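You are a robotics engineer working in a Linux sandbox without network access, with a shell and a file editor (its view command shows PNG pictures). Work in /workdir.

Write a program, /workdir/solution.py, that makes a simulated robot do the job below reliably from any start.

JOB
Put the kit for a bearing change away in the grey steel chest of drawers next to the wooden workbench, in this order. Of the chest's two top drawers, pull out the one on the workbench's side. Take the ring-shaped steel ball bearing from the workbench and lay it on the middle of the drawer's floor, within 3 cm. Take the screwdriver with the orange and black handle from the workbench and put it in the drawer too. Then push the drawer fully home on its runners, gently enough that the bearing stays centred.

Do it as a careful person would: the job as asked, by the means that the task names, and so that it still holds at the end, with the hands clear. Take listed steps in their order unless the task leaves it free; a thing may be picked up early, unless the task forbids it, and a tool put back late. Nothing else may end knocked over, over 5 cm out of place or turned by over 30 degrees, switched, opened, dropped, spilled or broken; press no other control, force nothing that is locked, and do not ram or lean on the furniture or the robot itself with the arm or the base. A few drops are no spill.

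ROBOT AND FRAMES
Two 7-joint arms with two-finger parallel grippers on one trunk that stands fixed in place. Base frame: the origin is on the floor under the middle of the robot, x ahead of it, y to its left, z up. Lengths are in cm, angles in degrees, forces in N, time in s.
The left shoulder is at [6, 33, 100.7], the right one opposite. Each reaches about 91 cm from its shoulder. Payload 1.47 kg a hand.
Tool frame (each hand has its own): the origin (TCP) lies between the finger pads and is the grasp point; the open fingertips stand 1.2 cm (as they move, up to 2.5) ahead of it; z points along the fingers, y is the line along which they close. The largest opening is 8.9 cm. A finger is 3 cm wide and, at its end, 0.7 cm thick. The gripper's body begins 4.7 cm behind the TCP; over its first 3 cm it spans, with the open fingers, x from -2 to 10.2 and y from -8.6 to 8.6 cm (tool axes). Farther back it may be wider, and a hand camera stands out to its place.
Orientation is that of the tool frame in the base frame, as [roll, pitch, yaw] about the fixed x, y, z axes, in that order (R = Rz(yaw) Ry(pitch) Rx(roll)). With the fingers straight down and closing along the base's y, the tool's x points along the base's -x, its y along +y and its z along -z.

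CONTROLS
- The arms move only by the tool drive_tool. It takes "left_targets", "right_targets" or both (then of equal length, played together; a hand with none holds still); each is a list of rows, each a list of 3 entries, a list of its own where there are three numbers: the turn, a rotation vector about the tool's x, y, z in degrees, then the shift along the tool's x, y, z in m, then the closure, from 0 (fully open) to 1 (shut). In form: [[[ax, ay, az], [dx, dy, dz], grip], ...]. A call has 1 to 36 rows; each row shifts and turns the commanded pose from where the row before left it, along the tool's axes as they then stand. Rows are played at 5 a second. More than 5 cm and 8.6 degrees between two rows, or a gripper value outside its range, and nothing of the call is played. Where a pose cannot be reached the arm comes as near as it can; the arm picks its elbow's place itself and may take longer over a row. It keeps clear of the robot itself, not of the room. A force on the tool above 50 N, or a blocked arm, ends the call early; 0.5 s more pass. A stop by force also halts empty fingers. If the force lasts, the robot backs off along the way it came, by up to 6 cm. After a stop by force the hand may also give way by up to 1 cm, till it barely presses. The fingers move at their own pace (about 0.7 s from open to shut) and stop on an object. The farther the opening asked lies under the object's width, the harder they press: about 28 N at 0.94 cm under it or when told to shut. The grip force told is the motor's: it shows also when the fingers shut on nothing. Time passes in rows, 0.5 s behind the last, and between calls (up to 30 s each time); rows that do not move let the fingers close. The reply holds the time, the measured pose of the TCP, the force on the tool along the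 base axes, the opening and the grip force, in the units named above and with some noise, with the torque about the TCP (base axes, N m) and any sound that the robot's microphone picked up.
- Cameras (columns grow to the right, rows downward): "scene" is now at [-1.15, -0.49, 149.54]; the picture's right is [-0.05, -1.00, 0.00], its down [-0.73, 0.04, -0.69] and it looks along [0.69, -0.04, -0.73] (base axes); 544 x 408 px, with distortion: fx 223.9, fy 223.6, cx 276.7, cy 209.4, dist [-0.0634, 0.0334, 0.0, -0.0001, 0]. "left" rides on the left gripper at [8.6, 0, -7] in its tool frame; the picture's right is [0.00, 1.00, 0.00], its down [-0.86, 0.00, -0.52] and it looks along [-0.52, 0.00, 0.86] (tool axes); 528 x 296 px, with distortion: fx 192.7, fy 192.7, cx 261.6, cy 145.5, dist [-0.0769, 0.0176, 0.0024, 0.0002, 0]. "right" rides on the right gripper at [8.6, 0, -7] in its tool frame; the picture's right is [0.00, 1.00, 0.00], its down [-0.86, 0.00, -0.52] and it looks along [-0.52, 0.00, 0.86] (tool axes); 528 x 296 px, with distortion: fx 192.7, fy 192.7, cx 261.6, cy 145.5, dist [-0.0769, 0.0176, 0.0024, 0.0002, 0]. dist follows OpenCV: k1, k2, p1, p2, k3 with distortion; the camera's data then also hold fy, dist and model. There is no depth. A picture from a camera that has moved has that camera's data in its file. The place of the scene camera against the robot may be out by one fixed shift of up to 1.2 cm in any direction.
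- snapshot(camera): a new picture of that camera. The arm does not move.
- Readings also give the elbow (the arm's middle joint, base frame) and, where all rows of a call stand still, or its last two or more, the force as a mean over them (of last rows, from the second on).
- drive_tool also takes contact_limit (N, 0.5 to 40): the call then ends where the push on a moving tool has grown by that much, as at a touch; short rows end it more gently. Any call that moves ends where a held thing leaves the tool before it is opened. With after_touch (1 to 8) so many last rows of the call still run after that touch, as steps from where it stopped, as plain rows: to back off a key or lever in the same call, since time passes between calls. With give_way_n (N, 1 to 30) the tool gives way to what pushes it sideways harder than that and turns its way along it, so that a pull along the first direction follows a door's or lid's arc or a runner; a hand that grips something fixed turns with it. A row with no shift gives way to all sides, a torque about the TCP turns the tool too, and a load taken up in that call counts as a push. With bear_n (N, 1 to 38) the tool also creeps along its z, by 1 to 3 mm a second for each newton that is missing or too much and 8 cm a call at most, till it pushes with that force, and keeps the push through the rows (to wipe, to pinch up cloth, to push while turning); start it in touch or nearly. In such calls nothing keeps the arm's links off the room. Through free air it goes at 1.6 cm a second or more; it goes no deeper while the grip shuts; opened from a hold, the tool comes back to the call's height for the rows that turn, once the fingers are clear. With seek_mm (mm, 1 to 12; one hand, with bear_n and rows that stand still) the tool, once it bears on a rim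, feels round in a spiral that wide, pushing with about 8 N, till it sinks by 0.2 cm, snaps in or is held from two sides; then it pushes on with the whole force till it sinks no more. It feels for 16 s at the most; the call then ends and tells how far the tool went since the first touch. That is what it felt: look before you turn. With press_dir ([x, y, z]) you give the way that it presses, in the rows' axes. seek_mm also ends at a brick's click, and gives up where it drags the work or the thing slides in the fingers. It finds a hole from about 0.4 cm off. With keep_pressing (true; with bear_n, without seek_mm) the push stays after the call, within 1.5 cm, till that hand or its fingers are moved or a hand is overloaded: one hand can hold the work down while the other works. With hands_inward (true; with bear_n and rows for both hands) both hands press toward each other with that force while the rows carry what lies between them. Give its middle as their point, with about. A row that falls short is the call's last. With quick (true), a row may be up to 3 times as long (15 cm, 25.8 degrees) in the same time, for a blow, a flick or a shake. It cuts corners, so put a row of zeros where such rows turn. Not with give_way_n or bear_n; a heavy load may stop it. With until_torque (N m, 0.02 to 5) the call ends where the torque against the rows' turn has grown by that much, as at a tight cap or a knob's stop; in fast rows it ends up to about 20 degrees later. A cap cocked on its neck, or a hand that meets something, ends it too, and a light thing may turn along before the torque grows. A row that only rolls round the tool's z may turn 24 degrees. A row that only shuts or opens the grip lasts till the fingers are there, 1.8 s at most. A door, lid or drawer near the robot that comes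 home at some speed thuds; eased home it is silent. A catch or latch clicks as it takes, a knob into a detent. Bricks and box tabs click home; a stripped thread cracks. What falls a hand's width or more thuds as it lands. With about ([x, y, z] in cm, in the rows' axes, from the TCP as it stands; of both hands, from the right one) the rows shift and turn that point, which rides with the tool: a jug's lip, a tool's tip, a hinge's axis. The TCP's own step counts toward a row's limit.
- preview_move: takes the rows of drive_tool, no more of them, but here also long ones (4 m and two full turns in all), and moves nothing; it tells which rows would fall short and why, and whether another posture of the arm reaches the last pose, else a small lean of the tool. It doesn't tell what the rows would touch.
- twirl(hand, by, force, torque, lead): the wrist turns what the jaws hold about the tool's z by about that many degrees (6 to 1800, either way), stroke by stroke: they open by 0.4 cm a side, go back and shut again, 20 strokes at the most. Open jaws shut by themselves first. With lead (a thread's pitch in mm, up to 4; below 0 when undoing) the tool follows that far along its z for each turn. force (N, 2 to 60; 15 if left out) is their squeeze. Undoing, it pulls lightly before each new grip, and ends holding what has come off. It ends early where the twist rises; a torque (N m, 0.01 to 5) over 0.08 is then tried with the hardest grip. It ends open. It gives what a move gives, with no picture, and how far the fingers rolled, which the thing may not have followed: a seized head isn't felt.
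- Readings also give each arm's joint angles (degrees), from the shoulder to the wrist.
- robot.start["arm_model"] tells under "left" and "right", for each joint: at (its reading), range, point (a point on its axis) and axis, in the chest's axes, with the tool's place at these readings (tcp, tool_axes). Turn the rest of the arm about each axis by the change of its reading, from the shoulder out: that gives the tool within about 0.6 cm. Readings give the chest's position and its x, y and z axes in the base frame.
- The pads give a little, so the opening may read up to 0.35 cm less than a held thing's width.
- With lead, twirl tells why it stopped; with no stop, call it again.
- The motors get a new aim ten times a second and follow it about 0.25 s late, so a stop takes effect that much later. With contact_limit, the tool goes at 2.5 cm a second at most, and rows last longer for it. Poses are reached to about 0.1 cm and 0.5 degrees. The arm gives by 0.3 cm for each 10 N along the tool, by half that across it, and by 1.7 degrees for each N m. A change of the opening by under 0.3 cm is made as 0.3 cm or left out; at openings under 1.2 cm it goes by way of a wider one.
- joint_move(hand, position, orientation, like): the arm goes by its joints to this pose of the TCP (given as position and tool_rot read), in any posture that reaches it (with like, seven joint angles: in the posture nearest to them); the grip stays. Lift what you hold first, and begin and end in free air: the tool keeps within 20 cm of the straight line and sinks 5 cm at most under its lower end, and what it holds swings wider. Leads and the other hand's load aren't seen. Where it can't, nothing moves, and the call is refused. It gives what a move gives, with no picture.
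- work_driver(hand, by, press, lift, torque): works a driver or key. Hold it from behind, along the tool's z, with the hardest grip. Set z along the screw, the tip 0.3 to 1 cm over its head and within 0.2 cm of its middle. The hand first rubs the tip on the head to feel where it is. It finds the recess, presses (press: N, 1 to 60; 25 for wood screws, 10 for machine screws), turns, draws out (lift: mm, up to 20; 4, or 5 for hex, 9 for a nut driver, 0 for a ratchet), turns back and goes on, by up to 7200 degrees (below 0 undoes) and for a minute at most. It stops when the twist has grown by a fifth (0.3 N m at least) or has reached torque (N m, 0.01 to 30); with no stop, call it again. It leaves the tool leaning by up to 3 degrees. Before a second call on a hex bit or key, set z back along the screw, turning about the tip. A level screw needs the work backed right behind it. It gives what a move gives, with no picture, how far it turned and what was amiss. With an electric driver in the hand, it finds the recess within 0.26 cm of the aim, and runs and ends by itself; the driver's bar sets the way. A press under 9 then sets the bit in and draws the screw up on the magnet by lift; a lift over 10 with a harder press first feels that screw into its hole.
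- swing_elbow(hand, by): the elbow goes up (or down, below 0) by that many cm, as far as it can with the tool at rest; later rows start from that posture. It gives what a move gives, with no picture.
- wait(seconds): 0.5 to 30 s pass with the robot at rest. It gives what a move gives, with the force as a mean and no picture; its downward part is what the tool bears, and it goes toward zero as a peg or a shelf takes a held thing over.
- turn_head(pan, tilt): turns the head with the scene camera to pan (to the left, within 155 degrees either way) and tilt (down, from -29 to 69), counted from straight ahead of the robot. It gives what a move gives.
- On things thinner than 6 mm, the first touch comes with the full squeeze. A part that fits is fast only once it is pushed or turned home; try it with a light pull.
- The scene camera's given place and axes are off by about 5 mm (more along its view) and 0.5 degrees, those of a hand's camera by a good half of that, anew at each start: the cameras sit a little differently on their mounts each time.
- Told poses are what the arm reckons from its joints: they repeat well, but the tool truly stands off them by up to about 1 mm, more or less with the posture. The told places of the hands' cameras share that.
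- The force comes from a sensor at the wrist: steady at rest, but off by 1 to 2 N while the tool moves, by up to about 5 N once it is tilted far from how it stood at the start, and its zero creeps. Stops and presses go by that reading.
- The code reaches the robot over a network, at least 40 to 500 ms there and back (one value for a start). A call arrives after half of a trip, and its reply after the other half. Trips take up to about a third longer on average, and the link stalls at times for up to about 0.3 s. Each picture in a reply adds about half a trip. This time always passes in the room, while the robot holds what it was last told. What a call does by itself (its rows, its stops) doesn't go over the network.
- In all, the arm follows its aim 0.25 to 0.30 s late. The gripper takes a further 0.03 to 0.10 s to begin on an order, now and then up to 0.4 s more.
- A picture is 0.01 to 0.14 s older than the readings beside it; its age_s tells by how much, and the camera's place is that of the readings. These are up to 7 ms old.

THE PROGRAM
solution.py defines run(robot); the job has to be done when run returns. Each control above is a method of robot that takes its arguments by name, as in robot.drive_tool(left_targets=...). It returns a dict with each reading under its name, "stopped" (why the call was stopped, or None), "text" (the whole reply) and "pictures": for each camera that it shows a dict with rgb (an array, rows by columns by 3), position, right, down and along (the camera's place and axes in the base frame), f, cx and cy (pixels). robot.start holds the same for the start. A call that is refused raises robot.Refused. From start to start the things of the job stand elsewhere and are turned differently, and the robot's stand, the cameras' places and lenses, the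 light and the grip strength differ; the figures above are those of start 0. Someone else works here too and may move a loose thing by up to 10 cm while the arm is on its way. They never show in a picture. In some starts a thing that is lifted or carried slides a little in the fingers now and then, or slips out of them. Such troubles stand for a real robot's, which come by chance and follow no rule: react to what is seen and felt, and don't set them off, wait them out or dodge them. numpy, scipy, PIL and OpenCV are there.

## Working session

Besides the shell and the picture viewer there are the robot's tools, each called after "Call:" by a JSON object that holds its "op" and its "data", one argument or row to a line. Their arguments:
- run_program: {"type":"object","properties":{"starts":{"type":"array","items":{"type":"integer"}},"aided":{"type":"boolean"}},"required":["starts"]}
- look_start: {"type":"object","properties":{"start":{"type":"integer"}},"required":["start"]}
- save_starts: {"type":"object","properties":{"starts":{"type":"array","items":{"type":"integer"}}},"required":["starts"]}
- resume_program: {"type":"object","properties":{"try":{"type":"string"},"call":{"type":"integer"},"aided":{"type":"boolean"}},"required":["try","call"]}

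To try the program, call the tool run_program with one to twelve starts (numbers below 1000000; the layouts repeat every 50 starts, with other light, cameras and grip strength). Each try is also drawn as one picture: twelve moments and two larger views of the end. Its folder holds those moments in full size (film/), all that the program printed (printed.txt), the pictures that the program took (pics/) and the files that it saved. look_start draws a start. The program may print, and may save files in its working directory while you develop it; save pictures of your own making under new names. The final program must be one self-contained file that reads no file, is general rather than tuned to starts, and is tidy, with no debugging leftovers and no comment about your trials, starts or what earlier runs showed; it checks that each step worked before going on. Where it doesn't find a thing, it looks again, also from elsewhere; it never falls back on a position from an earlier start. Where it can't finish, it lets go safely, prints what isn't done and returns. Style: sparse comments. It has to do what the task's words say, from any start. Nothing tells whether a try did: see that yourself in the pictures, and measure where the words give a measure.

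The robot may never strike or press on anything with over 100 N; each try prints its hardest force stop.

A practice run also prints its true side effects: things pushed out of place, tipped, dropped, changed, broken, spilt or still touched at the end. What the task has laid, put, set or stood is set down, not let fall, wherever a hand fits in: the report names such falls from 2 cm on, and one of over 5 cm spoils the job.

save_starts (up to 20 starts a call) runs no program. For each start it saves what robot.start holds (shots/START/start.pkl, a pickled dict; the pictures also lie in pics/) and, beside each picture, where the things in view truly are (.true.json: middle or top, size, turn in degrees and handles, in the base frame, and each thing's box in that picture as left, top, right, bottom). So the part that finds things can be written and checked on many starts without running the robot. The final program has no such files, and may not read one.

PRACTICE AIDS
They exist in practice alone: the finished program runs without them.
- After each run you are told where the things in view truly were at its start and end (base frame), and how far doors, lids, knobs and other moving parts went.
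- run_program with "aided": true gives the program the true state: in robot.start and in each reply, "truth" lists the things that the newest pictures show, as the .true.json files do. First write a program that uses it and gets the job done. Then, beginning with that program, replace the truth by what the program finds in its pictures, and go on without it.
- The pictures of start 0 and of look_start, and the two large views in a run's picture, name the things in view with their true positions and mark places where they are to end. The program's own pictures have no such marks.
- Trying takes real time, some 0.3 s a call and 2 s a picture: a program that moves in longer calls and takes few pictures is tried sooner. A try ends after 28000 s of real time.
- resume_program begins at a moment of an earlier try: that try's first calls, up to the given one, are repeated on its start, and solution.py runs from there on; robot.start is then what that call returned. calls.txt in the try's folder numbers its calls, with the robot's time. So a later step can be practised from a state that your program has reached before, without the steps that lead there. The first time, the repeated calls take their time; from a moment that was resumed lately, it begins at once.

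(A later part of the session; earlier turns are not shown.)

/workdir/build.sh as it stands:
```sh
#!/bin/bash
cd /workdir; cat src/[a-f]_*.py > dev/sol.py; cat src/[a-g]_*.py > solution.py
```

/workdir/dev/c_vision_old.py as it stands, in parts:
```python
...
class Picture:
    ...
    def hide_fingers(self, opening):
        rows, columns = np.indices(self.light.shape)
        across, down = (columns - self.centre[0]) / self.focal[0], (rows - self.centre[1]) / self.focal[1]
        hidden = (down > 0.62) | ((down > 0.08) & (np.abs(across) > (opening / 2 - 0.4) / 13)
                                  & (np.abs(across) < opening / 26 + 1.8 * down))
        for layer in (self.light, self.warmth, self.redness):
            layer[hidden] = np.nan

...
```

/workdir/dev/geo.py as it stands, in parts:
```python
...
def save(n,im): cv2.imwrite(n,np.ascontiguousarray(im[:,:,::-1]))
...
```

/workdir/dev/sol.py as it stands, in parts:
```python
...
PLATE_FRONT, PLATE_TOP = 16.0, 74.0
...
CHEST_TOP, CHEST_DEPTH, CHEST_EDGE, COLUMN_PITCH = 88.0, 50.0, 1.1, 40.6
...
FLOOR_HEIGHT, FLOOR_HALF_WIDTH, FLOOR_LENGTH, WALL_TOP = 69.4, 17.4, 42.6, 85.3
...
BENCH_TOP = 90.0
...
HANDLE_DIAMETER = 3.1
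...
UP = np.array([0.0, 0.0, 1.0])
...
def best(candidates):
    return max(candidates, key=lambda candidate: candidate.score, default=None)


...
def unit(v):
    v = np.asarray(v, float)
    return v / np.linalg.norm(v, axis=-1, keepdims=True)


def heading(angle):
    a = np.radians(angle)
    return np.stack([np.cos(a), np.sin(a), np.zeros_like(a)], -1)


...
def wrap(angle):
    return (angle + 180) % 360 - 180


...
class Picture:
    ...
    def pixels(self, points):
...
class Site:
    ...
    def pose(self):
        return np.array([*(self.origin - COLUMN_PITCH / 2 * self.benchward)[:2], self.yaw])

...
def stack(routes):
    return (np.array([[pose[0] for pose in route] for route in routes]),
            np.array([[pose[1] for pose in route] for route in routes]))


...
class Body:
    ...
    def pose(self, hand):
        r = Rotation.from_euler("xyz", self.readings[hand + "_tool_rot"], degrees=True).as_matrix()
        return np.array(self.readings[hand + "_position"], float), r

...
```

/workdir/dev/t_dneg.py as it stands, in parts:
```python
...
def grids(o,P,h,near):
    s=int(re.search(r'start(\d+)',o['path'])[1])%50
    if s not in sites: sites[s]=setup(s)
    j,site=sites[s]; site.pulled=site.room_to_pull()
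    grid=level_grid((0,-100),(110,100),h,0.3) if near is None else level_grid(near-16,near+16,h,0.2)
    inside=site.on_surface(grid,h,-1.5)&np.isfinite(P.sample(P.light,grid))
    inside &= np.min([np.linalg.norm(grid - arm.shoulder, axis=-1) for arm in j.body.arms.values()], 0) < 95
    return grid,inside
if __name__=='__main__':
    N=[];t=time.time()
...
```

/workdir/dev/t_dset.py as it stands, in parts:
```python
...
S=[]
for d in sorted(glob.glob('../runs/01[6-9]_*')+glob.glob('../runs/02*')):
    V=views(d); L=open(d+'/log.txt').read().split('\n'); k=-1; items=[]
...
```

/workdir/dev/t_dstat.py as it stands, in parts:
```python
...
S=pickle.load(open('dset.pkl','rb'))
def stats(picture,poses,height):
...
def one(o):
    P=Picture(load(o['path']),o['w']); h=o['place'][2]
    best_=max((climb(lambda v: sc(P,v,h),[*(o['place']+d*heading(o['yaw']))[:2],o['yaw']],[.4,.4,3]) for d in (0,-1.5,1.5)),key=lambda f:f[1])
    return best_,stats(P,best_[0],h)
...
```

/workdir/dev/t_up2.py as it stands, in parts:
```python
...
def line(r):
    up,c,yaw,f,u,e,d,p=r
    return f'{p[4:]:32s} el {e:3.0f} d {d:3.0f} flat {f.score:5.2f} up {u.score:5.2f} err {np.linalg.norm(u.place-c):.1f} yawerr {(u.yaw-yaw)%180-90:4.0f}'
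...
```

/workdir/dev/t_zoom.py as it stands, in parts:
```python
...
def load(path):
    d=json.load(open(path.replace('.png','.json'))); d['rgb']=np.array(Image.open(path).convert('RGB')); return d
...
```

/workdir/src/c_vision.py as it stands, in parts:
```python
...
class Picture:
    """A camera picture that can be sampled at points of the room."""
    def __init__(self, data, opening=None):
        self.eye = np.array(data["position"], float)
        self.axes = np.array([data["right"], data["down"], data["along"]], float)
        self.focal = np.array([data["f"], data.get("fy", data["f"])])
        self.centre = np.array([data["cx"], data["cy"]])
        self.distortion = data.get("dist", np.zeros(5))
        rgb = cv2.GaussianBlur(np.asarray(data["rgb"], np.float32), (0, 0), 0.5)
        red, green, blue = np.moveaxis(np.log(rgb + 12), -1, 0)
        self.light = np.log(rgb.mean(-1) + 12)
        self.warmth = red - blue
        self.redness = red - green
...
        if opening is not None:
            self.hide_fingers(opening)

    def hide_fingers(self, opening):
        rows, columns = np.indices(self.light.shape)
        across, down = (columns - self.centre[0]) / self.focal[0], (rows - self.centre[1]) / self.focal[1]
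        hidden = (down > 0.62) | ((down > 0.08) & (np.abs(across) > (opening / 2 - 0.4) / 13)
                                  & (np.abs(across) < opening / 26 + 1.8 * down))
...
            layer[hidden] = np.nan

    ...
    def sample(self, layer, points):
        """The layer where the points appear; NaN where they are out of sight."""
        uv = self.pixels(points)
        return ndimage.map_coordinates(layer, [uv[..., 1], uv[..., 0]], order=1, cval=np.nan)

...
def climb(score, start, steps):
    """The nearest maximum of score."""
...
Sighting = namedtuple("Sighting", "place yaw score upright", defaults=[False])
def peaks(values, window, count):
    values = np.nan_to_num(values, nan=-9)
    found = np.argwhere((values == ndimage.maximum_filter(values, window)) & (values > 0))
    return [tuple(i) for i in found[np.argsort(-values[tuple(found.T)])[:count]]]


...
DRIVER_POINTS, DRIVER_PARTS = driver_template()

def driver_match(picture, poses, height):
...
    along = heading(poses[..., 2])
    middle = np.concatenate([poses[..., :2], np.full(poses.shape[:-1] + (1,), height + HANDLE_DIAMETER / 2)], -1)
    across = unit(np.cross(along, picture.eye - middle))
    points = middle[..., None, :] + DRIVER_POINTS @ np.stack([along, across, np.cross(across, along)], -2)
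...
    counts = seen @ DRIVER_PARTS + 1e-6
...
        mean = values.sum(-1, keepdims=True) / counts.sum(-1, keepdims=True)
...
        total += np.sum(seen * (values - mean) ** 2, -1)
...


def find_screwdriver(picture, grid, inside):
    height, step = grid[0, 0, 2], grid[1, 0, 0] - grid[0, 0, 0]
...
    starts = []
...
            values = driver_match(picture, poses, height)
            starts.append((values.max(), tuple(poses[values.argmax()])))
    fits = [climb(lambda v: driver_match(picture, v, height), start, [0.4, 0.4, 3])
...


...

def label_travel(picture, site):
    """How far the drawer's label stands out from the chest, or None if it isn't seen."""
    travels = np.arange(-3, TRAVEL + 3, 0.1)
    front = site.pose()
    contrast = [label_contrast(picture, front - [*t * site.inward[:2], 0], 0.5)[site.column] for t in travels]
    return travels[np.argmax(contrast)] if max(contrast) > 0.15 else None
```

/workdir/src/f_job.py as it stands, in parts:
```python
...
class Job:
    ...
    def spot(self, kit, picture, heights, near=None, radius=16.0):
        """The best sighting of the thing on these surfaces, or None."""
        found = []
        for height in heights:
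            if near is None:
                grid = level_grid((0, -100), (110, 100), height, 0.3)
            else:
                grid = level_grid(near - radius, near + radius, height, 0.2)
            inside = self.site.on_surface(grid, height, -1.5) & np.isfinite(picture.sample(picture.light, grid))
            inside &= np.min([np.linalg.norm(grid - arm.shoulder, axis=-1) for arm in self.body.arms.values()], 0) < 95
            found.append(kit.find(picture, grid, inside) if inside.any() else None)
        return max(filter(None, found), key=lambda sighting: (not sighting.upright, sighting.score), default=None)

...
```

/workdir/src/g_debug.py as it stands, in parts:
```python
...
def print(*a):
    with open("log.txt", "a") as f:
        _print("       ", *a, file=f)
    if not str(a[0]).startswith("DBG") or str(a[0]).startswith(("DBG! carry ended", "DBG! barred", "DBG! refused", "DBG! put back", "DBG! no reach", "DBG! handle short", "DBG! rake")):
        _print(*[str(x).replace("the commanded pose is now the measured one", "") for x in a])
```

```bash
cd /workdir && cp src/c_vision.py dev/c_vision_old.py && python3 - <<'E'
s=open('src/c_vision.py').read()
a=s.index('def driver_match'); b=s.index('def label_travel')
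new='''def driver_match(picture, poses, height):
    """The share of the picture's variation that a screwdriver at (x, y, yaw) explains, less for wrong colours."""
    along = heading(poses[..., 2])
    middle = np.concatenate([poses[..., :2], np.full(poses.shape[:-1] + (1,), height + HANDLE_DIAMETER / 2)], -1)
    across = unit(np.cross(along, picture.eye - middle))
    points = middle[..., None, :] + DRIVER_POINTS @ np.stack([along, across, np.cross(across, along)], -2)
    colour, light = picture.sample(picture.orange, points), picture.sample(picture.light, points)
    seen = np.isfinite(colour)
    counts = seen @ DRIVER_PARTS + 1e-6
    explained, total, leads = 0, 1e-2, []
    for values in (np.nan_to_num(colour), 0.4 * np.nan_to_num(light)):
        mean = values.sum(-1, keepdims=True) / counts.sum(-1, keepdims=True)
        means = values @ DRIVER_PARTS / counts
        explained += np.sum(counts * (means - mean) ** 2, -1)
        total += np.sum(seen * (values - mean) ** 2, -1)
        leads.append(np.moveaxis(means[..., 1:2] - means, -1, 0))
    (over_ground, _, over_grip, over_shaft), (lighter_than_ground, _, lighter_than_grip, _) = leads
    # In glare the orange pales to the colour of the wood, but is then the lighter one.
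    faults = [0.06 - over_ground - np.maximum(lighter_than_ground, 0), 0.24 - over_grip, 0.24 - over_shaft,
              0.06 - lighter_than_grip, 0.4 - (counts / DRIVER_PARTS.sum(0))[..., :3].min(-1)]
    return explained / total * (0.7 + 0.3 * seen.mean(-1)) - 4 * np.maximum(faults, 0).sum(0)


def find_screwdriver(picture, grid, inside):
    height, step = grid[0, 0, 2], grid[1, 0, 0] - grid[0, 0, 0]
    colour, light = (ndimage.gaussian_filter(np.nan_to_num(picture.sample(layer, grid + 2.3 * UP)), 0.4 / step)
                     for layer in (picture.orange, picture.light))
    ends = ndimage.white_tophat(colour, int(5 / step))
    grips = ndimage.gaussian_filter(ndimage.black_tophat(colour + 0.5 * light, int(5 / step)), 1 / step)
    yaws = np.arange(0, 360, 5.0)
    starts = []
    for cue, offsets in ((ends, (4.6, -3.8)), (grips, (-1.2, 1.2))):
        for peak, offset in product(peaks(cue * inside, int(3 / step), 10), offsets):
            poses = np.column_stack([(grid[peak] - offset * heading(yaws))[:, :2], yaws])
            values = driver_match(picture, poses, height)
            starts.append((values.max(), tuple(poses[values.argmax()])))
    fits = [climb(lambda v: driver_match(picture, v, height), start, [0.4, 0.4, 3])
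            for _, start in sorted(starts, reverse=True)[:6]]
    return best(Sighting(np.array([*pose[:2], height]), wrap(pose[2]), score) for pose, score in fits if score > DRIVER_LIMIT)


DRIVER_LIMIT = 0.2


'''
s=s[:a]+new+s[b:]
s=s.replace("""        self.redness = red - green
""","""        self.redness = red - green
        self.orange = np.maximum(self.redness + 0.5 * self.warmth, -0.15)
""").replace("for layer in (self.light, self.warmth, self.redness):","for layer in (self.light, self.warmth, self.redness, self.orange):")
open('src/c_vision.py','w').write(s)
E
./build.sh; cd dev; export OMP_NUM_THREADS=1 OPENBLAS_NUM_THREADS=1; cat > t_dtest.py <<'E'
from t_dneg import *
import sys
mode=sys.argv[1]; t=time.time()
if mode=='pos':
    R=[]
    for o in S:
        P=Picture(load(o['path']),o['w']); h=o['place'][2]
        grid,inside=grids(o,P,h,o['place'] if o['kind'] in('look','miss','placed') else None)
        g=find_screwdriver(P,grid,inside)
        e=np.linalg.norm(g.place-o['place']) if g else 99; a=abs(wrap(g.yaw-o['yaw'])) if g else 99
        R.append((g.score if g else 0,e,a))
        if not g or g.score<0.6 or e>0.5 or a>4: print(o['path'][8:],o['kind'],h,g and round(g.score,2),round(e,2),round(a,1))
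    print(np.percentile(R,[0,5,50,95,100],axis=0),time.time()-t)
else:
    N=[]
    for o in S[int(sys.argv[2])::3]:
        P=Picture(load(o['path']),o['w'])
        for h in (BENCH_TOP,FLOOR_HEIGHT,CHEST_TOP,PLATE_TOP):
            grid,inside=grids(o,P,h,None)
            ray=o['place']+1.5*UP-P.eye; c=P.eye+ray*(h+1.5-P.eye[2])/ray[2]
            inside&=np.linalg.norm((grid-c)[...,:2],axis=-1)>12
            if not inside.any(): continue
            g=find_screwdriver(P,grid,inside)
            if g: N.append((g.score,o['path'][8:],g.place,round(g.yaw),round(np.linalg.norm((g.place-c)[:2]),1)))
    for n in sorted(N,key=lambda n:-n[0])[:25]: print(f'{n[0]:.2f}',*n[1:])
    print(time.time()-t)
E
python3 t_dtest.py pos; python3 t_dtest.py neg 0
```

```text
016_start27/pics/083_right.png look 90.0 0.55 0.18 175.8
017_start10/pics/082_right.png miss 90.0 0.57 2.35 1.0
017_start33/pics/167_scene.png search 90.0 0.6 0.02 0.0
019_start106/pics/007_scene.png survey 90.0 0.66 0.67 172.4
019_start109/pics/007_scene.png survey 90.0 0.7 0.3 8.0
020_start115/pics/092_right.png miss 90.0 0.89 1.66 0.1
020_start115/pics/109_right.png look 90.0 0.55 9.49 176.7
020_start119/pics/081_right.png miss 90.0 0.41 0.76 0.3
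020_start119/pics/094_right.png miss 90.0 0.82 0.68 0.6
020_start119/pics/107_right.png miss 90.0 0.82 0.68 0.5
020_start123/pics/007_scene.png survey 90.0 0.81 0.1 8.3
023_start28/pics/079_right.png miss 90.0 0.65 2.16 3.4
023_start28/pics/093_right.png miss 90.0 0.68 2.24 4.0
023_start28/pics/112_right.png look 90.0 0.35 1.32 147.8
023_start28/pics/222_right.png miss 69.4 0.6 1.5 1.0
023_start28/pics/236_right.png miss 69.4 0.65 1.52 0.9
023_start28/pics/251_left.png miss 69.4 0.68 1.3 0.7
023_start28/pics/266_left.png miss 69.4 0.68 1.25 0.8
023_start28/pics/338_right.png miss 69.4 0.58 1.34 0.9
023_start28/pics/360_right.png miss 69.4 0.59 1.35 1.0
023_start28/pics/380_left.png look 69.4 0.59 7.67 20.5
023_start28/pics/396_right.png miss 69.4 0.61 1.58 0.9
023_start28/pics/410_right.png miss 69.4 0.61 1.51 1.0
023_start28/pics/423_right.png miss 69.4 0.64 1.51 0.9
023_start28/pics/437_left.png miss 69.4 0.69 1.26 0.7
023_start28/pics/451_left.png miss 69.4 0.69 1.27 0.8
023_start28/pics/522_right.png miss 69.4 0.58 1.34 1.1
023_start28/pics/543_right.png miss 69.4 0.61 1.33 1.0
023_start29/pics/192_left.png look 69.4 0.71 9.67 172.8
023_start29/pics/293_left.png look 69.4 0.72 9.44 178.2
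023_start29/pics/348_left.png look 69.4 0.77 9.47 178.3
023_start29/pics/424_left.png look 69.4 0.68 3.33 130.6
023_start29/pics/500_left.png look 69.4 0.66 9.39 172.8
[[  0.35   0.     0.  ]
 [  0.61   0.     0.  ]
 [  0.75   0.01   0.06]
 [  0.85   1.34   1.07]
 [  0.89   9.67 178.29]] 117.15610814094543
0.74 023_start29/pics/235_left.png [45.57 15.22 69.4 ] 164 9.1
0.73 023_start29/pics/284_left.png [45.68 15.49 69.4 ] 160 9.1
0.73 020_start114/pics/094_right.png [35.78 18.32 69.4 ] -19 9.2
0.68 023_start29/pics/511_left.png [45.75 31.69 69.4 ] 165 9.2
0.63 023_start29/pics/100_right.png [45.46 15.83 69.4 ] 161 9.0
0.63 019_start104/pics/164_right.png [44.93 31.46 69.4 ] -170 8.9
0.63 023_start29/pics/340_left.png [45.54 34.31 69.4 ] -162 9.0
0.59 023_start25/pics/145_left.png [49.7  22.19 69.4 ] 178 9.3
0.59 023_start29/pics/454_left.png [45.43 31.59 69.4 ] -171 9.4
0.59 023_start25/pics/089_right.png [ 68.24 -89.56  90.  ] 159 53.0
0.59 023_start28/pics/380_left.png [43.65 27.27 69.4 ] 109 7.7
0.54 023_start28/pics/251_left.png [37.74 32.39 69.4 ] -6 8.7
0.50 017_start40/pics/071_right.png [ 68.41 -29.98  90.  ] 59 18.6
0.49 018_start36/pics/136_right.png [29.09 16.26 69.4 ] -80 18.2
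0.49 018_start36/pics/113_left.png [29.74 15.5  69.4 ] -82 17.4
0.48 018_start36/pics/090_left.png [29.63 15.43 69.4 ] -81 17.4
0.47 023_start28/pics/229_scene.png [ 74.63 -98.87  90.  ] 14 125.6
0.47 023_start28/pics/444_scene.png [ 75.   -99.21  90.  ] 11 126.0
0.47 017_start10/pics/113_right.png [31.29 18.61 69.4 ] 59 7.5
0.47 023_start28/pics/328_scene.png [ 74.67 -98.32  90.  ] 6 125.1
0.46 023_start28/pics/404_scene.png [ 74.43 -98.32  90.  ] 8 125.0
0.46 023_start28/pics/301_scene.png [ 74.83 -98.91  90.  ] 8 125.7
0.45 020_start119/pics/088_scene.png [ 69.98 -84.31  90.  ] -156 59.1
0.45 020_start119/pics/008_scene.png [ 69.85 -84.01  90.  ] -151 49.5
0.45 023_start28/pics/273_scene.png [ 74.5  -97.83  90.  ] 1 124.6
133.07797765731812
```

```bash
cd /workdir/dev && export OMP_NUM_THREADS=1 OPENBLAS_NUM_THREADS=1 && cat > t_dshow.py <<'E'
from t_dneg import *
def draw(im,P,place,yaw,col,k):
    a,b,c=(P.pixels(place+1.55*UP+s*heading(yaw))*k for s in(-4.4,5.8,15))
    cv2.line(im,tuple(a.astype(int)),tuple(b.astype(int)),col,2); cv2.line(im,tuple(b.astype(int)),tuple(c.astype(int)),col,1); cv2.circle(im,tuple(a.astype(int)),4,col,-1)
def show(names,extra=()):
    ims=[]
    for n in names:
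        o=next(o for o in S if n in o['path']); d=load(o['path']); P=Picture(d,o['w']); h=o['place'][2]
        grid,inside=grids(o,P,h,o['place'] if o['kind'] in('look','miss','placed') else None)
        g=find_screwdriver(P,grid,inside); im=d['rgb'].copy()
        k=1
        if 'scene' in n:
            u=P.pixels(o['place']).astype(int); k=1
        draw(im,P,o['place'],o['yaw'],(0,255,0),k)
        if g: draw(im,P,g.place+0.3*heading(g.yaw+90),g.yaw,(255,0,255),k)
        if 'scene' in n: im=cv2.resize(im[max(u[1]-37,0):u[1]+37,max(u[0]-66,0):u[0]+66],(528,296),interpolation=cv2.INTER_CUBIC)
        cv2.putText(im,n+(f' {g.score:.2f}' if g else ''),(4,16),0,.5,(255,255,0),1); ims.append(im)
    for n,pl,yaw in extra:
        d=load(glob.glob('../runs/'+n+'*.png')[0]); P=Picture(d); im=d['rgb'].copy(); draw(im,P,np.array(pl),yaw,(255,0,255),1)
        im=cv2.resize(im,(528,296)); cv2.putText(im,n,(4,16),0,.5,(255,255,0),1); ims.append(im)
    ims+=[0*ims[0]]*(-len(ims)%3)
    Image.fromarray(np.vstack([np.hstack(ims[k:k+3]) for k in range(0,len(ims),3)])).save('../pics/zdiff.png')
import glob
if __name__=='__main__':
    show(['016_start27/pics/083','019_start106/pics/007_scene','019_start109/pics/007_scene','020_start115/pics/109','020_start119/pics/081','023_start28/pics/112','023_start28/pics/380','023_start29/pics/192','023_start29/pics/424'],
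     [('023_start25/pics/089',(68.24,-89.56,90),159),('017_start40/pics/071',(68.41,-29.98,90),59),('018_start36/pics/136',(29.09,16.26,69.4),-80)])
E
python3 t_dshow.py
```

```text
(no output)
```

View /workdir/pics/zdiff.png

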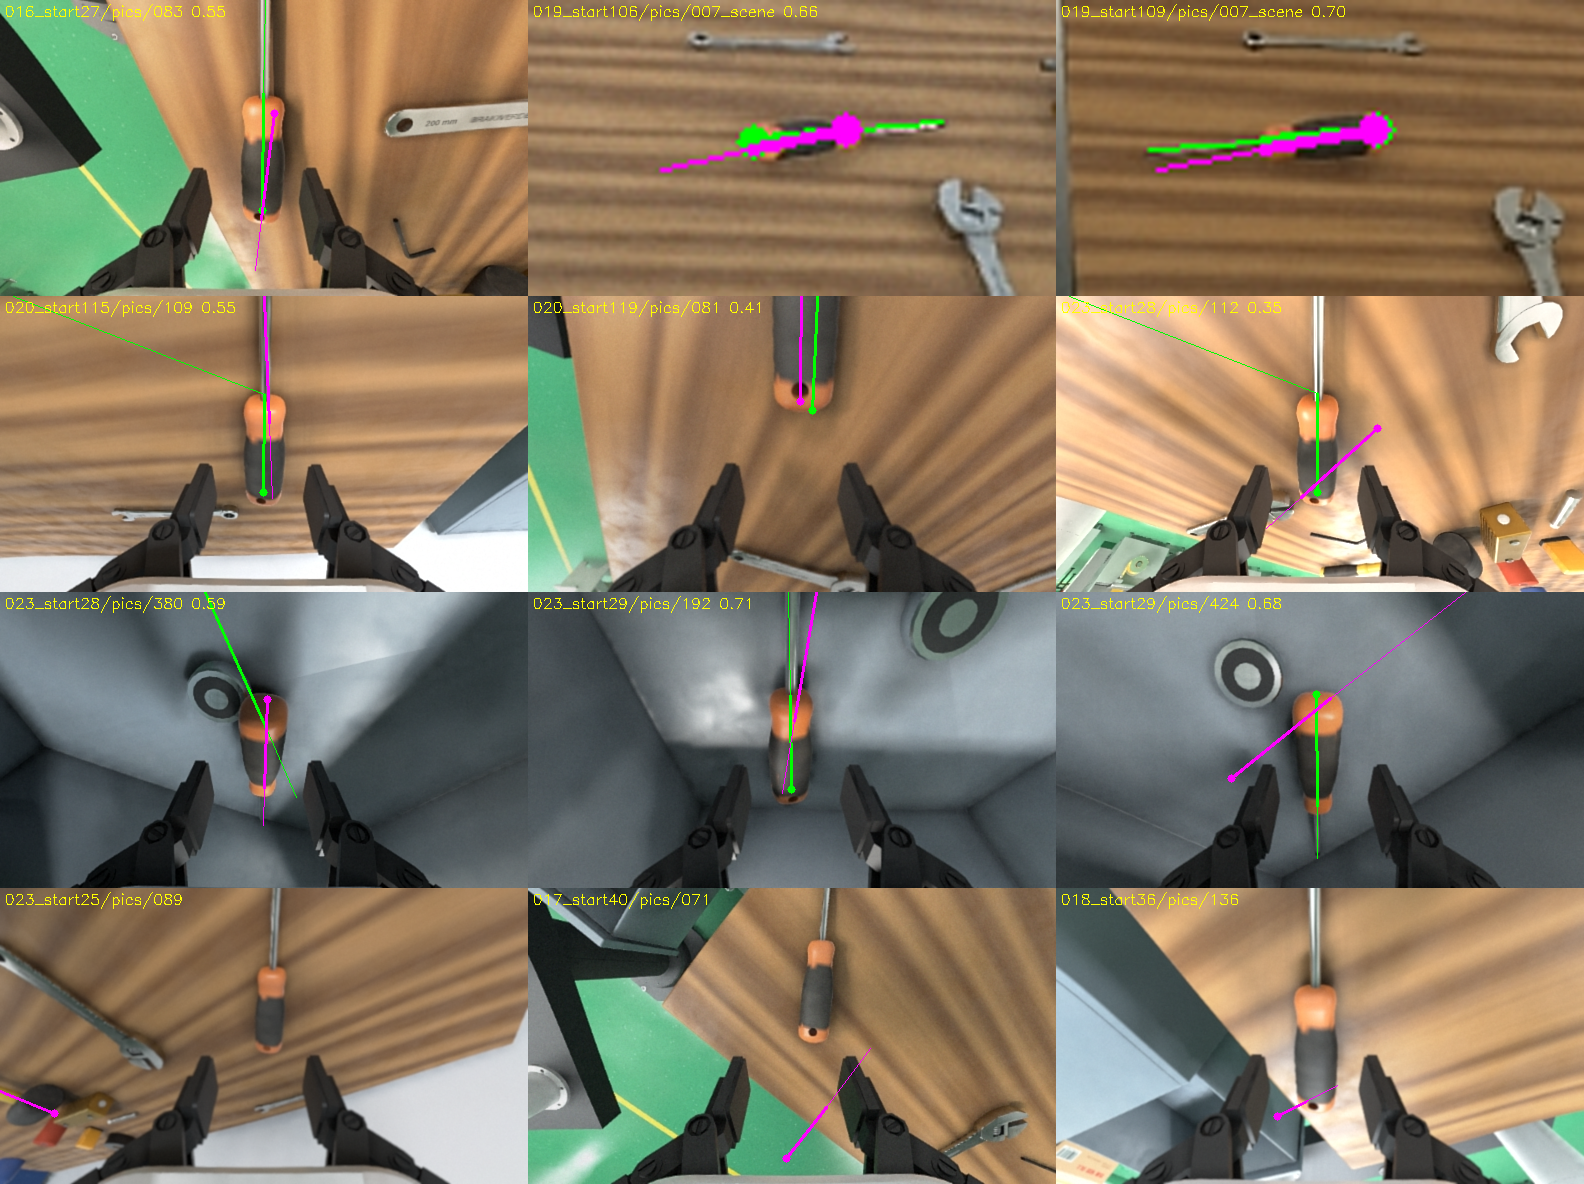

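```bash
cd /workdir && python3 - <<'E'
s=open('src/c_vision.py').read()
a=s.index('def driver_match'); b=s.index('def label_travel')
new='''def driver_match(picture, poses, height, with_shaft=True):
    """The share of the picture's variation that a screwdriver at (x, y, yaw) explains, less for wrong colours."""
    used = with_shaft | (DRIVER_POINTS[:, 0] < 7)
    parts = DRIVER_PARTS[used]
    along = heading(poses[..., 2])
    middle = np.concatenate([poses[..., :2], np.full(poses.shape[:-1] + (1,), height + HANDLE_DIAMETER / 2)], -1)
    across = unit(np.cross(along, picture.eye - middle))
    points = middle[..., None, :] + DRIVER_POINTS[used] @ np.stack([along, across, np.cross(across, along)], -2)
    colour, light = picture.sample(picture.orange, points), picture.sample(picture.light, points)
    seen = np.isfinite(colour)
    counts = seen @ parts + 1e-6
    explained, total, leads = 0, 1e-2, []
    for values in (np.nan_to_num(colour), 0.4 * np.nan_to_num(light)):
        mean = values.sum(-1, keepdims=True) / counts.sum(-1, keepdims=True)
        means = values @ parts / counts
        explained += np.sum(counts * (means - mean) ** 2, -1)
        total += np.sum(seen * (values - mean) ** 2, -1)
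        leads.append(np.moveaxis(means[..., 1:2] - means, -1, 0))
    (over_ground, _, over_grip, over_shaft), (lighter_than_ground, _, lighter_than_grip, _) = leads
    # In glare the orange pales to the colour of the wood, but is then the lighter of the two.
    faults = [0.06 - over_ground - np.maximum(lighter_than_ground, 0), 0.24 - over_grip, 0.28 - over_shaft,
              0.04 - lighter_than_grip, 0.4 - (counts[..., :3] / parts[:, :3].sum(0)).min(-1)]
    return explained / total * (0.7 + 0.3 * seen.mean(-1)) - 4 * np.maximum(faults, 0).sum(0)


def best_poses(picture, tries, height, with_shaft):
    """The best of each row of poses, the likeliest first."""
    values = driver_match(picture, tries, height, with_shaft)
    return tries[np.arange(len(tries)), values.argmax(1)][np.argsort(-values.max(1))]


def find_screwdriver(picture, grid, inside):
    """Fits the handle to orange and to dark spots, then the whole tool to the best of these, either way round."""
    height, step = grid[0, 0, 2], grid[1, 0, 0] - grid[0, 0, 0]
    colour, light = (ndimage.gaussian_filter(np.nan_to_num(picture.sample(layer, grid + 2.3 * UP)), 0.4 / step)
                     for layer in (picture.orange, picture.light))
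    ends = ndimage.white_tophat(colour, int(5 / step))
    grips = ndimage.gaussian_filter(ndimage.black_tophat(colour + 0.5 * light, int(5 / step)), 1 / step)
    yaws = np.arange(0, 360, 10.0)
    tries = [np.column_stack([(grid[peak] - offset * heading(half))[:, :2], half])
             for cue, offsets in ((ends, (4.6, -3.8)), (grips, (-1.2, 1.2)))
             for peak in peaks(cue * inside, int(3 / step), 10) for offset in offsets for half in np.split(yaws, 2)]
    if not tries:
        return None
    poses = best_poses(picture, np.array(tries), height, False)
    for size, count in ((0.7, 40), (0.5, 25), (0.3, 16), (0.2, 10)):
        around = size * np.array(list(product((-1, 0, 1), (-1, 0, 1), (-10, 0, 10))))
        poses = best_poses(picture, poses[:count, None] + around, height, False)
    turns = np.arange(-12, 12.1, 1.0)[:, None] * [0, 0, 1]
    poses = best_poses(picture, np.vstack([poses, poses + [0, 0, 180]])[:, None] + turns, height, True)
    fits = [climb(lambda v: driver_match(picture, v, height), pose, [0.3, 0.3, 2]) for pose in poses[:4]]
    return best(Sighting(np.array([*pose[:2], height]), wrap(pose[2]), score) for pose, score in fits if score > DRIVER_LIMIT)


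DRIVER_LIMIT = 0.2


'''
s=s[:a]+new+s[b:]
open('src/c_vision.py','w').write(s)
s=open('src/f_job.py').read()
s=s.replace("""            found.append(kit.find(""","""            inside &= unit(picture.eye - grid)[..., 2] > 0.3
            found.append(kit.find(""")
open('src/f_job.py','w').write(s)
s=open('dev/t_dneg.py').read()
s=s.replace("    return grid,inside\n","    return grid,inside&(unit(P.eye-grid)[...,2]>0.3)\n")
open('dev/t_dneg.py','w').write(s)
E
./build.sh; cd dev; export OMP_NUM_THREADS=1 OPENBLAS_NUM_THREADS=1; python3 t_dtest.py pos; python3 t_dtest.py neg 0
```

```text
017_start10/pics/082_right.png miss 90.0 0.57 2.35 1.0
017_start33/pics/167_scene.png search 90.0 0.6 0.03 0.0
019_start106/pics/007_scene.png survey 90.0 0.66 0.67 172.4
020_start115/pics/092_right.png miss 90.0 0.89 1.66 0.1
020_start119/pics/081_right.png miss 90.0 0.41 0.76 0.3
020_start119/pics/094_right.png miss 90.0 0.82 0.68 0.6
020_start119/pics/107_right.png miss 90.0 0.82 0.68 0.5
020_start123/pics/007_scene.png survey 90.0 0.81 0.1 8.3
023_start25/pics/165_left.png look 69.4 0.7 8.96 161.9
023_start28/pics/079_right.png miss 90.0 0.65 2.16 3.4
023_start28/pics/093_right.png miss 90.0 0.68 2.24 4.0
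023_start28/pics/222_right.png miss 69.4 0.6 1.5 1.0
023_start28/pics/236_right.png miss 69.4 0.65 1.52 0.9
023_start28/pics/251_left.png miss 69.4 0.68 1.3 0.7
023_start28/pics/266_left.png miss 69.4 0.68 1.24 0.8
023_start28/pics/338_right.png miss 69.4 0.58 1.34 0.9
023_start28/pics/360_right.png miss 69.4 0.59 1.35 1.1
023_start28/pics/396_right.png miss 69.4 0.61 1.58 0.9
023_start28/pics/410_right.png miss 69.4 0.61 1.51 1.0
023_start28/pics/423_right.png miss 69.4 0.64 1.51 0.9
023_start28/pics/437_left.png miss 69.4 0.69 1.26 0.7
023_start28/pics/451_left.png miss 69.4 0.69 1.27 0.8
023_start28/pics/522_right.png miss 69.4 0.58 1.34 1.1
023_start28/pics/543_right.png miss 69.4 0.61 1.33 1.0
023_start29/pics/163_left.png look 69.4 0.8 0.47 4.6
023_start29/pics/348_left.png look 69.4 0.77 9.45 178.2
023_start29/pics/424_left.png look 69.4 0.68 3.27 131.5
023_start29/pics/449_left.png look 69.4 0.67 9.12 150.4
[[  0.41   0.     0.  ]
 [  0.62   0.     0.  ]
 [  0.75   0.01   0.06]
 [  0.85   1.28   0.97]
 [  0.89   9.45 178.19]] 122.70862603187561
0.74 023_start29/pics/235_left.png [45.58 15.2  69.4 ] 164 9.2
0.73 023_start29/pics/284_left.png [45.68 15.5  69.4 ] 160 9.1
0.73 023_start29/pics/511_left.png [45.67 31.41 69.4 ] 163 9.1
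0.73 020_start114/pics/094_right.png [35.78 18.33 69.4 ] -19 9.2
0.71 023_start29/pics/154_left.png [45.67 30.35 69.4 ] 162 9.2
0.71 023_start29/pics/340_left.png [45.54 34.32 69.4 ] -162 9.0
0.70 023_start29/pics/385_left.png [37.72 13.14 69.4 ] 100 7.1
0.66 023_start29/pics/100_right.png [45.51 15.56 69.4 ] 160 9.1
0.63 023_start29/pics/454_left.png [45.49 31.6  69.4 ] -169 9.5
0.63 023_start28/pics/194_left.png [41.18 32.71 69.4 ] -161 9.5
0.61 019_start104/pics/164_right.png [34.45 22.22 69.4 ] 100 6.5
0.59 023_start25/pics/145_left.png [49.78 22.22 69.4 ] 179 9.3
0.59 023_start25/pics/089_right.png [ 68.21 -89.35  90.  ] 159 52.8
0.59 023_start28/pics/380_left.png [43.65 27.27 69.4 ] 109 7.7
0.56 023_start28/pics/423_right.png [37.88 34.72 69.4 ] -44 10.4
0.52 023_start28/pics/251_left.png [37.59 30.3  69.4 ] 21 7.4
0.52 017_start40/pics/071_right.png [ 69.02 -30.27  90.  ] 67 18.8
0.49 018_start36/pics/136_right.png [29.1  16.23 69.4 ] -80 18.1
0.49 016_start3/pics/110_right.png [41.46 21.55 69.4 ] 169 9.2
0.49 018_start36/pics/113_left.png [29.75 15.48 69.4 ] -82 17.4
0.48 018_start36/pics/090_left.png [29.61 15.44 69.4 ] -81 17.4
0.48 023_start25/pics/222_left.png [40.94 11.22 69.4 ] -13 8.3
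0.47 018_start36/pics/090_left.png [ 35.47 -24.89  90.  ] -3 27.7
0.47 018_start36/pics/113_left.png [ 36.02 -24.51  90.  ] -3 27.1
0.47 023_start28/pics/328_scene.png [ 74.86 -97.63  90.  ] -2 124.5
136.18228721618652
```

```bash
cd /workdir/dev && export OMP_NUM_THREADS=1 OPENBLAS_NUM_THREADS=1 && cat > t_d2.py <<'E'
from t_dshow import *
names=['023_start25/pics/165','023_start29/pics/348','023_start29/pics/424','023_start29/pics/449','023_start29/pics/163','019_start106/pics/007_scene','023_start28/pics/380','020_start123/pics/007_scene','023_start29/pics/511']
show(names)
for n in names:
    o=next(o for o in S if n in o['path']); P=Picture(load(o['path']),o['w']); h=o['place'][2]
    g=find_screwdriver(P,*grids(o,P,h,o['place'] if o['kind']=='look' else None))
    ref=climb(lambda v: driver_match(P,v,h),[*o['place'][:2],o['yaw']],[.3,.3,2])
    print(n)
    for name,(v,s) in (('ref',ref),('new',(np.array([*g.place[:2],g.yaw]),g.score))):
        E,T,M,c,sn=stats(P,v,h); print('   ',name,v,round(s,2),'col',M[0]+.5*M[1],'light',M[2],'cover',c,'E/T',E/T)
E
python3 t_d2.py
```

```text
023_start25/pics/165
    ref [36.97 27.71  0.35] 0.69 col [-0.18  0.63 -0.   -0.17] light [4.59 4.68 4.28 4.62] cover [0.86 1.   1.   0.65] E/T [0.86 0.84 0.16]
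    new [ 45.82  26.28 162.3 ] 0.7 col [-0.15  0.66 -0.18 -0.13] light [4.66 4.95 4.83 4.16] cover [0.9  0.64 0.93 1.  ] E/T [0.85 0.84 0.29]
023_start29/pics/348
    ref [36.51 32.71  0.99] 0.75 col [-0.12  0.69  0.06 -0.12] light [4.64 4.74 4.55 4.85] cover [0.81 1.   1.   0.53] E/T [0.91 0.9  0.06]
    new [  45.94   33.09 -177.21] 0.77 col [-0.03  0.71 -0.14  0.05] light [4.74 4.99 4.57 4.82] cover [0.83 0.64 0.73 1.  ] E/T [0.89 0.88 0.29]
023_start29/pics/424
    ref [47.58 31.1  42.39] 0.66 col [-0.13  0.65  0.1  -0.1 ] light [4.51 4.73 4.15 4.58] cover [1. 1. 1. 1.] E/T [0.71 0.69 0.39]
    new [ 49.68  28.57 173.94] 0.68 col [-0.07  0.79 -0.09 -0.12] light [4.73 4.92 4.43 4.87] cover [0.9  0.64 0.51 1.  ] E/T [0.81 0.81 0.21]
023_start29/pics/449
    ref [36.44 30.85 -4.01] 0.63 col [-0.08  0.68 -0.09 -0.14] light [4.64 4.84 4.34 4.89] cover [0.81 0.64 0.63 0.65] E/T [0.75 0.74 0.34]
    new [  45.32   32.83 -154.21] 0.67 col [-0.02  0.75 -0.07  0.07] light [4.63 4.86 4.7  4.52] cover [0.8  0.64 0.73 1.  ] E/T [0.81 0.8  0.1 ]
023_start29/pics/163
    ref [  45.88   31.86 -179.94] 0.79 col [-0.03  0.83 -0.13  0.05] light [4.63 4.92 4.54 4.65] cover [0.83 0.64 0.73 1.  ] E/T [0.91 0.9  0.23]
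    new [  45.88   32.33 -175.41] 0.8 col [-0.03  0.82 -0.13  0.05] light [4.66 4.92 4.53 4.56] cover [0.82 0.64 0.73 1.  ] E/T [0.91 0.9  0.26]
019_start106/pics/007_scene
    ref [ 65.63 -38.29 -79.62] 0.65 col [0.41 0.68 0.19 0.18] light [4.72 4.97 4.38 5.08] cover [1. 1. 1. 1.] E/T [0.63 0.62 0.76]
    new [ 65.97 -38.85 108.1 ] 0.66 col [0.45 0.73 0.18 0.44] light [4.77 4.98 4.41 4.81] cover [1. 1. 1. 1.] E/T [0.66 0.67 0.63]
023_start28/pics/380
    ref [ 47.75  20.74 129.95] 0.63 col [-0.1   0.71 -0.12 -0.11] light [4.67 4.49 4.39 4.76] cover [0.83 0.64 0.92 1.  ] E/T [0.75 0.76 0.14]
    new [ 47.59  20.58 128.03] 0.62 col [-0.09  0.71 -0.11 -0.1 ] light [4.68 4.5  4.4  4.75] cover [0.84 0.64 0.9  1.  ] E/T [0.75 0.76 0.14]
020_start123/pics/007_scene
    ref [  40.48  -16.99 -151.1 ] 0.81 col [0.49 0.75 0.14 0.21] light [4.62 4.89 4.3  4.76] cover [1. 1. 1. 1.] E/T [0.83 0.83 0.71]
    new [  40.48  -16.99 -151.1 ] 0.81 col [0.49 0.75 0.14 0.21] light [4.62 4.89 4.3  4.76] cover [1. 1. 1. 1.] E/T [0.83 0.83 0.71]
023_start29/pics/511
    ref [36.64 32.58  2.55] 0.81 col [-0.1   0.76  0.07 -0.1 ] light [4.66 4.76 4.38 4.74] cover [0.86 1.   1.   0.65] E/T [0.92 0.92 0.21]
    new [36.64 32.58  2.55] 0.81 col [-0.1   0.76  0.07 -0.1 ] light [4.66 4.76 4.38 4.74] cover [0.86 1.   1.   0.65] E/T [0.92 0.92 0.21]
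```

View /workdir/pics/zdiff.png

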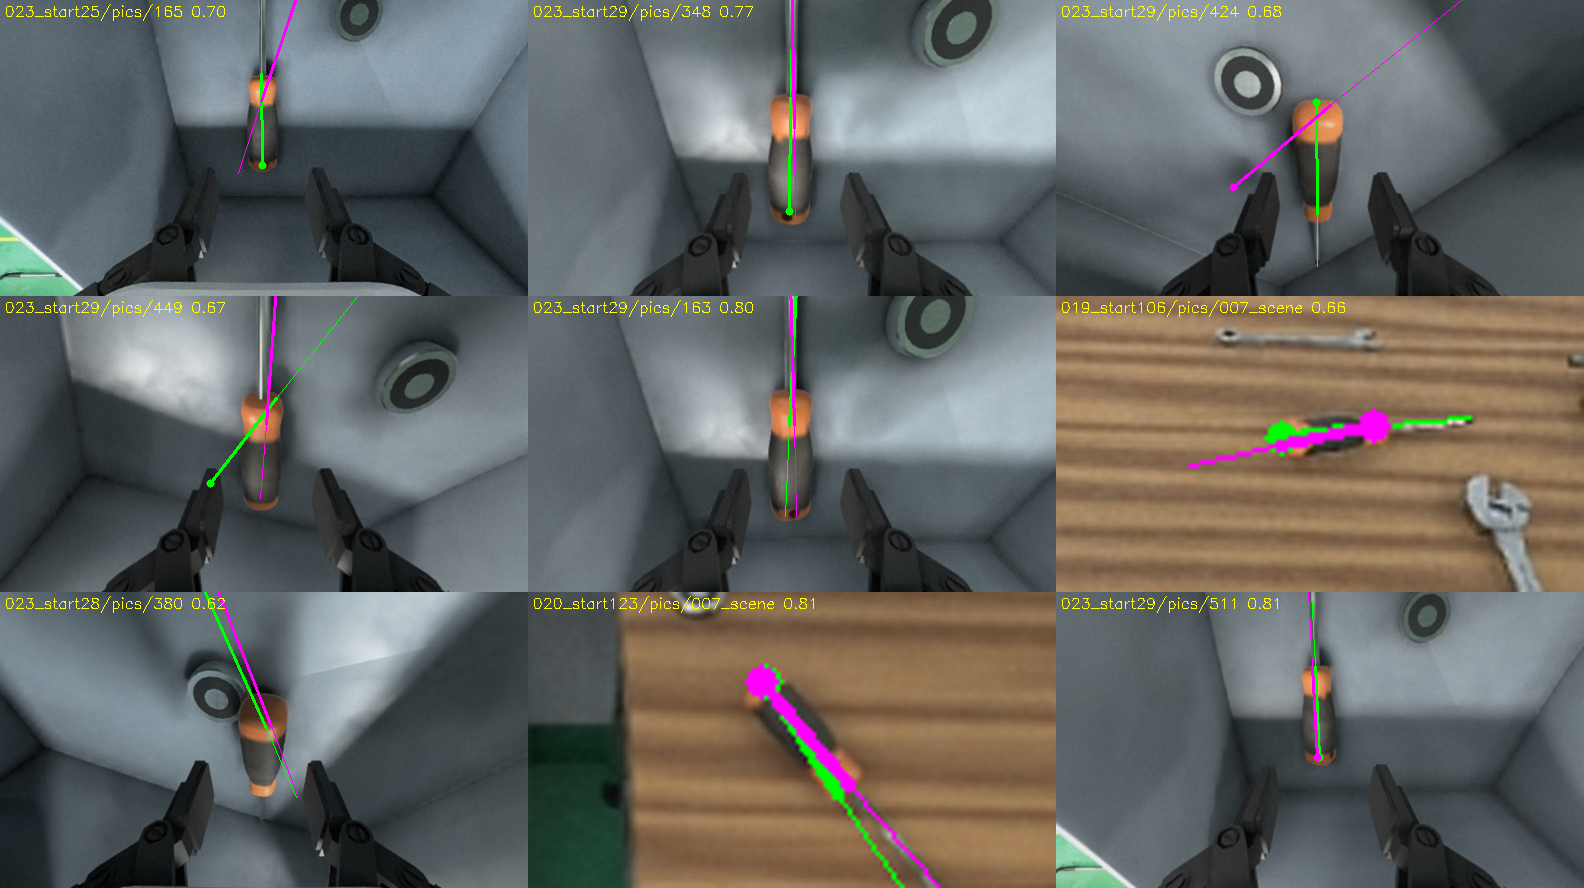

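```bash
cd /workdir && python3 - <<'E'
s=open('src/c_vision.py').read()
old=s[s.index("    faults = [0.06 - over_ground"):s.index("    return explained / total * (0.7")]
new='''    faults = [0.06 - over_ground - np.maximum(lighter_than_ground, 0), 0.24 - over_grip, 0.04 - lighter_than_grip,
              np.clip(over_ground + 0.06, 0.28, 0.35) - over_shaft,
              ((0.4, 0.78, 0.6) - counts[..., :3] / parts[:, :3].sum(0)).max(-1)]
'''
s=s.replace(old,new)
open('src/c_vision.py','w').write(s)
E
./build.sh; cd dev; export OMP_NUM_THREADS=1 OPENBLAS_NUM_THREADS=1; python3 t_dtest.py pos; python3 t_dtest.py neg 1
```

```text
017_start10/pics/082_right.png miss 90.0 0.44 2.04 6.6
017_start33/pics/167_scene.png search 90.0 0.6 0.03 0.0
020_start115/pics/092_right.png miss 90.0 0.89 1.66 0.1
020_start119/pics/081_right.png miss 90.0 0.28 0.5 71.2
020_start119/pics/094_right.png miss 90.0 0.82 0.68 0.6
020_start119/pics/107_right.png miss 90.0 0.82 0.68 0.5
020_start123/pics/007_scene.png survey 90.0 0.81 0.1 8.3
023_start25/pics/310_right.png look 69.4 0.66 8.84 160.0
023_start28/pics/079_right.png miss 90.0 0.65 2.16 3.4
023_start28/pics/093_right.png miss 90.0 0.68 2.24 4.0
023_start28/pics/222_right.png miss 69.4 0.6 1.5 1.0
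023_start28/pics/236_right.png miss 69.4 0.65 1.52 0.9
023_start28/pics/251_left.png miss 69.4 0.68 1.3 0.7
023_start28/pics/266_left.png miss 69.4 0.68 1.24 0.8
023_start28/pics/338_right.png miss 69.4 0.58 1.34 0.9
023_start28/pics/360_right.png miss 69.4 0.59 1.35 1.0
023_start28/pics/380_left.png look 69.4 0.59 7.67 20.5
023_start28/pics/391_right.png look 69.4 0.29 0.34 178.7
023_start28/pics/396_right.png miss 69.4 0.61 1.58 0.9
023_start28/pics/410_right.png miss 69.4 0.61 1.51 1.0
023_start28/pics/423_right.png miss 69.4 0.64 1.51 0.9
023_start28/pics/437_left.png miss 69.4 0.69 1.26 0.7
023_start28/pics/451_left.png miss 69.4 0.69 1.27 0.8
023_start28/pics/522_right.png miss 69.4 0.58 1.34 1.1
023_start28/pics/543_right.png miss 69.4 0.61 1.33 1.0
023_start29/pics/163_left.png look 69.4 0.78 9.37 177.3
023_start29/pics/176_left.png look 69.4 0.53 3.74 45.7
023_start29/pics/449_left.png look 69.4 0.72 2.5 32.0
[[  0.28   0.     0.  ]
 [  0.62   0.     0.01]
 [  0.75   0.01   0.06]
 [  0.85   1.31   0.96]
 [  0.89   9.37 178.69]] 118.95974802970886
0.66 023_start25/pics/310_right.png [37.53 32.64 69.4 ] 14 8.8
0.57 018_start26/pics/110_left.png [35.36 19.43 69.4 ] -29 9.1
0.55 023_start29/pics/291_left.png [45.25 14.67 69.4 ] 149 8.8
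0.49 023_start29/pics/139_left.png [51.5  30.33 69.4 ] 141 9.1
0.48 023_start29/pics/241_left.png [44.91 14.49 69.4 ] 151 8.7
0.47 017_start5/pics/134_scene.png [ 74.07 -94.88  90.  ] -1 77.5
0.46 023_start29/pics/160_left.png [45.01 29.92 69.4 ] 152 8.6
0.46 017_start36/pics/188_left.png [40.16 27.12 69.4 ] -70 5.5
0.46 017_start10/pics/125_left.png [42.02 26.89 69.4 ] -84 6.4
0.45 020_start119/pics/114_scene.png [ 69.97 -84.19  90.  ] -154 59.0
0.45 016_start10/pics/111_left.png [37.67 26.79 69.4 ] -70 5.6
0.44 023_start28/pics/471_left.png [37.01 33.93 69.4 ] -25 8.9
0.44 023_start25/pics/167_left.png [44.81 24.32 69.4 ] 137 8.5
0.43 016_start27/pics/097_right.png [46.9  29.28 69.4 ] -4 6.4
0.43 023_start29/pics/270_left.png [43.53 14.85 69.4 ] 136 8.5
0.43 018_start26/pics/133_left.png [35.32 18.81 69.4 ] -21 9.3
0.43 020_start119/pics/135_right.png [38.76 16.55 69.4 ] -105 7.2
0.43 019_start108/pics/007_scene.png [ 64.69 -79.    90.  ] -144 60.1
0.43 023_start29/pics/345_left.png [45.04 30.72 69.4 ] 150 8.6
0.43 023_start29/pics/395_left.png [37.91 12.45 69.4 ] 106 7.2
0.43 019_start113/pics/106_right.png [38.22 21.18 69.4 ] -106 7.1
0.43 023_start28/pics/533_scene.png [45.21 33.07 69.4 ] -141 7.2
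0.43 023_start29/pics/371_left.png [44.91 18.15 69.4 ] -154 8.9
0.43 023_start29/pics/447_left.png [45.66 30.28 69.4 ] 174 9.1
0.42 023_start28/pics/372_scene.png [45.21 33.1  69.4 ] -141 7.2
130.0600974559784
```

```bash
cd /workdir/dev && export OMP_NUM_THREADS=1 OPENBLAS_NUM_THREADS=1 && sed -i "s#^names=.*#names=['023_start25/pics/310','023_start28/pics/391','023_start29/pics/163','023_start29/pics/176','023_start29/pics/449','023_start28/pics/380']#" t_d2.py && python3 t_d2.py
```

```text
023_start25/pics/310
    ref [ 46.35  33.22 174.25] 0.1 col [-0.14  0.57 -0.19 -0.14] light [4.49 4.57 4.41 4.07] cover [0.82 0.64 0.86 1.  ] E/T [0.81 0.78 0.23]
    new [37.53 32.64 14.33] 0.66 col [-0.17  0.55  0.   -0.15] light [4.45 4.55 4.28 4.92] cover [0.84 1.   1.   0.59] E/T [0.78 0.77 0.22]
023_start28/pics/391
    ref [ 43.18  27.03 109.4 ] -0.32 col [-0.08  0.41  0.13  0.  ] light [5.1  5.22 4.82 0.  ] cover [0.49 0.57 1.   0.  ] E/T [0.61 0.65 0.36]
    new [ 42.96  27.63 -68.2 ] 0.29 col [-0.08  0.29  0.09 -0.11] light [5.25 5.25 4.82 5.46] cover [0.94 0.78 1.   1.  ] E/T [0.46 0.47 0.46]
023_start29/pics/163
    ref [  45.88   31.86 -179.94] 0.22 col [-0.03  0.83 -0.13  0.05] light [4.63 4.92 4.54 4.65] cover [0.83 0.64 0.73 1.  ] E/T [0.91 0.9  0.23]
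    new [36.51 31.67  2.7 ] 0.78 col [-0.12  0.75  0.06 -0.12] light [4.59 4.67 4.42 4.77] cover [0.81 1.   1.   0.53] E/T [0.92 0.9  0.09]
023_start29/pics/176
    ref [36.33 32.41  2.78] 0.24 col [-0.12  0.77  0.05 -0.07] light [4.63 4.78 4.17 4.92] cover [0.79 0.64 0.67 1.  ] E/T [0.92 0.9  0.65]
    new [37.91 29.   48.58] 0.53 col [-0.1   0.54 -0.13 -0.12] light [4.62 4.73 4.61 4.67] cover [0.91 0.78 0.97 1.  ] E/T [0.59 0.59 0.03]
023_start29/pics/449
    ref [36.41 30.    7.37] 0.5 col [-0.06  0.54 -0.06 -0.14] light [4.59 4.73 4.31 4.81] cover [0.73 0.79 0.82 0.56] E/T [0.57 0.55 0.27]
    new [36.41 28.33 28.18] 0.72 col [-0.14  0.61  0.04 -0.06] light [4.45 4.63 4.29 4.85] cover [0.84 1.   1.   0.59] E/T [0.84 0.83 0.23]
023_start28/pics/380
    ref [ 47.64  21.73 132.06] 0.31 col [-0.08  0.44 -0.04 -0.12] light [4.63 4.61 4.34 4.76] cover [0.88 0.78 1.   1.  ] E/T [0.35 0.35 0.15]
    new [ 43.65  27.27 108.97] 0.59 col [-0.16  0.53  0.08 -0.14] light [4.7  4.77 4.44 4.44] cover [1. 1. 1. 1.] E/T [0.67 0.67 0.18]
```

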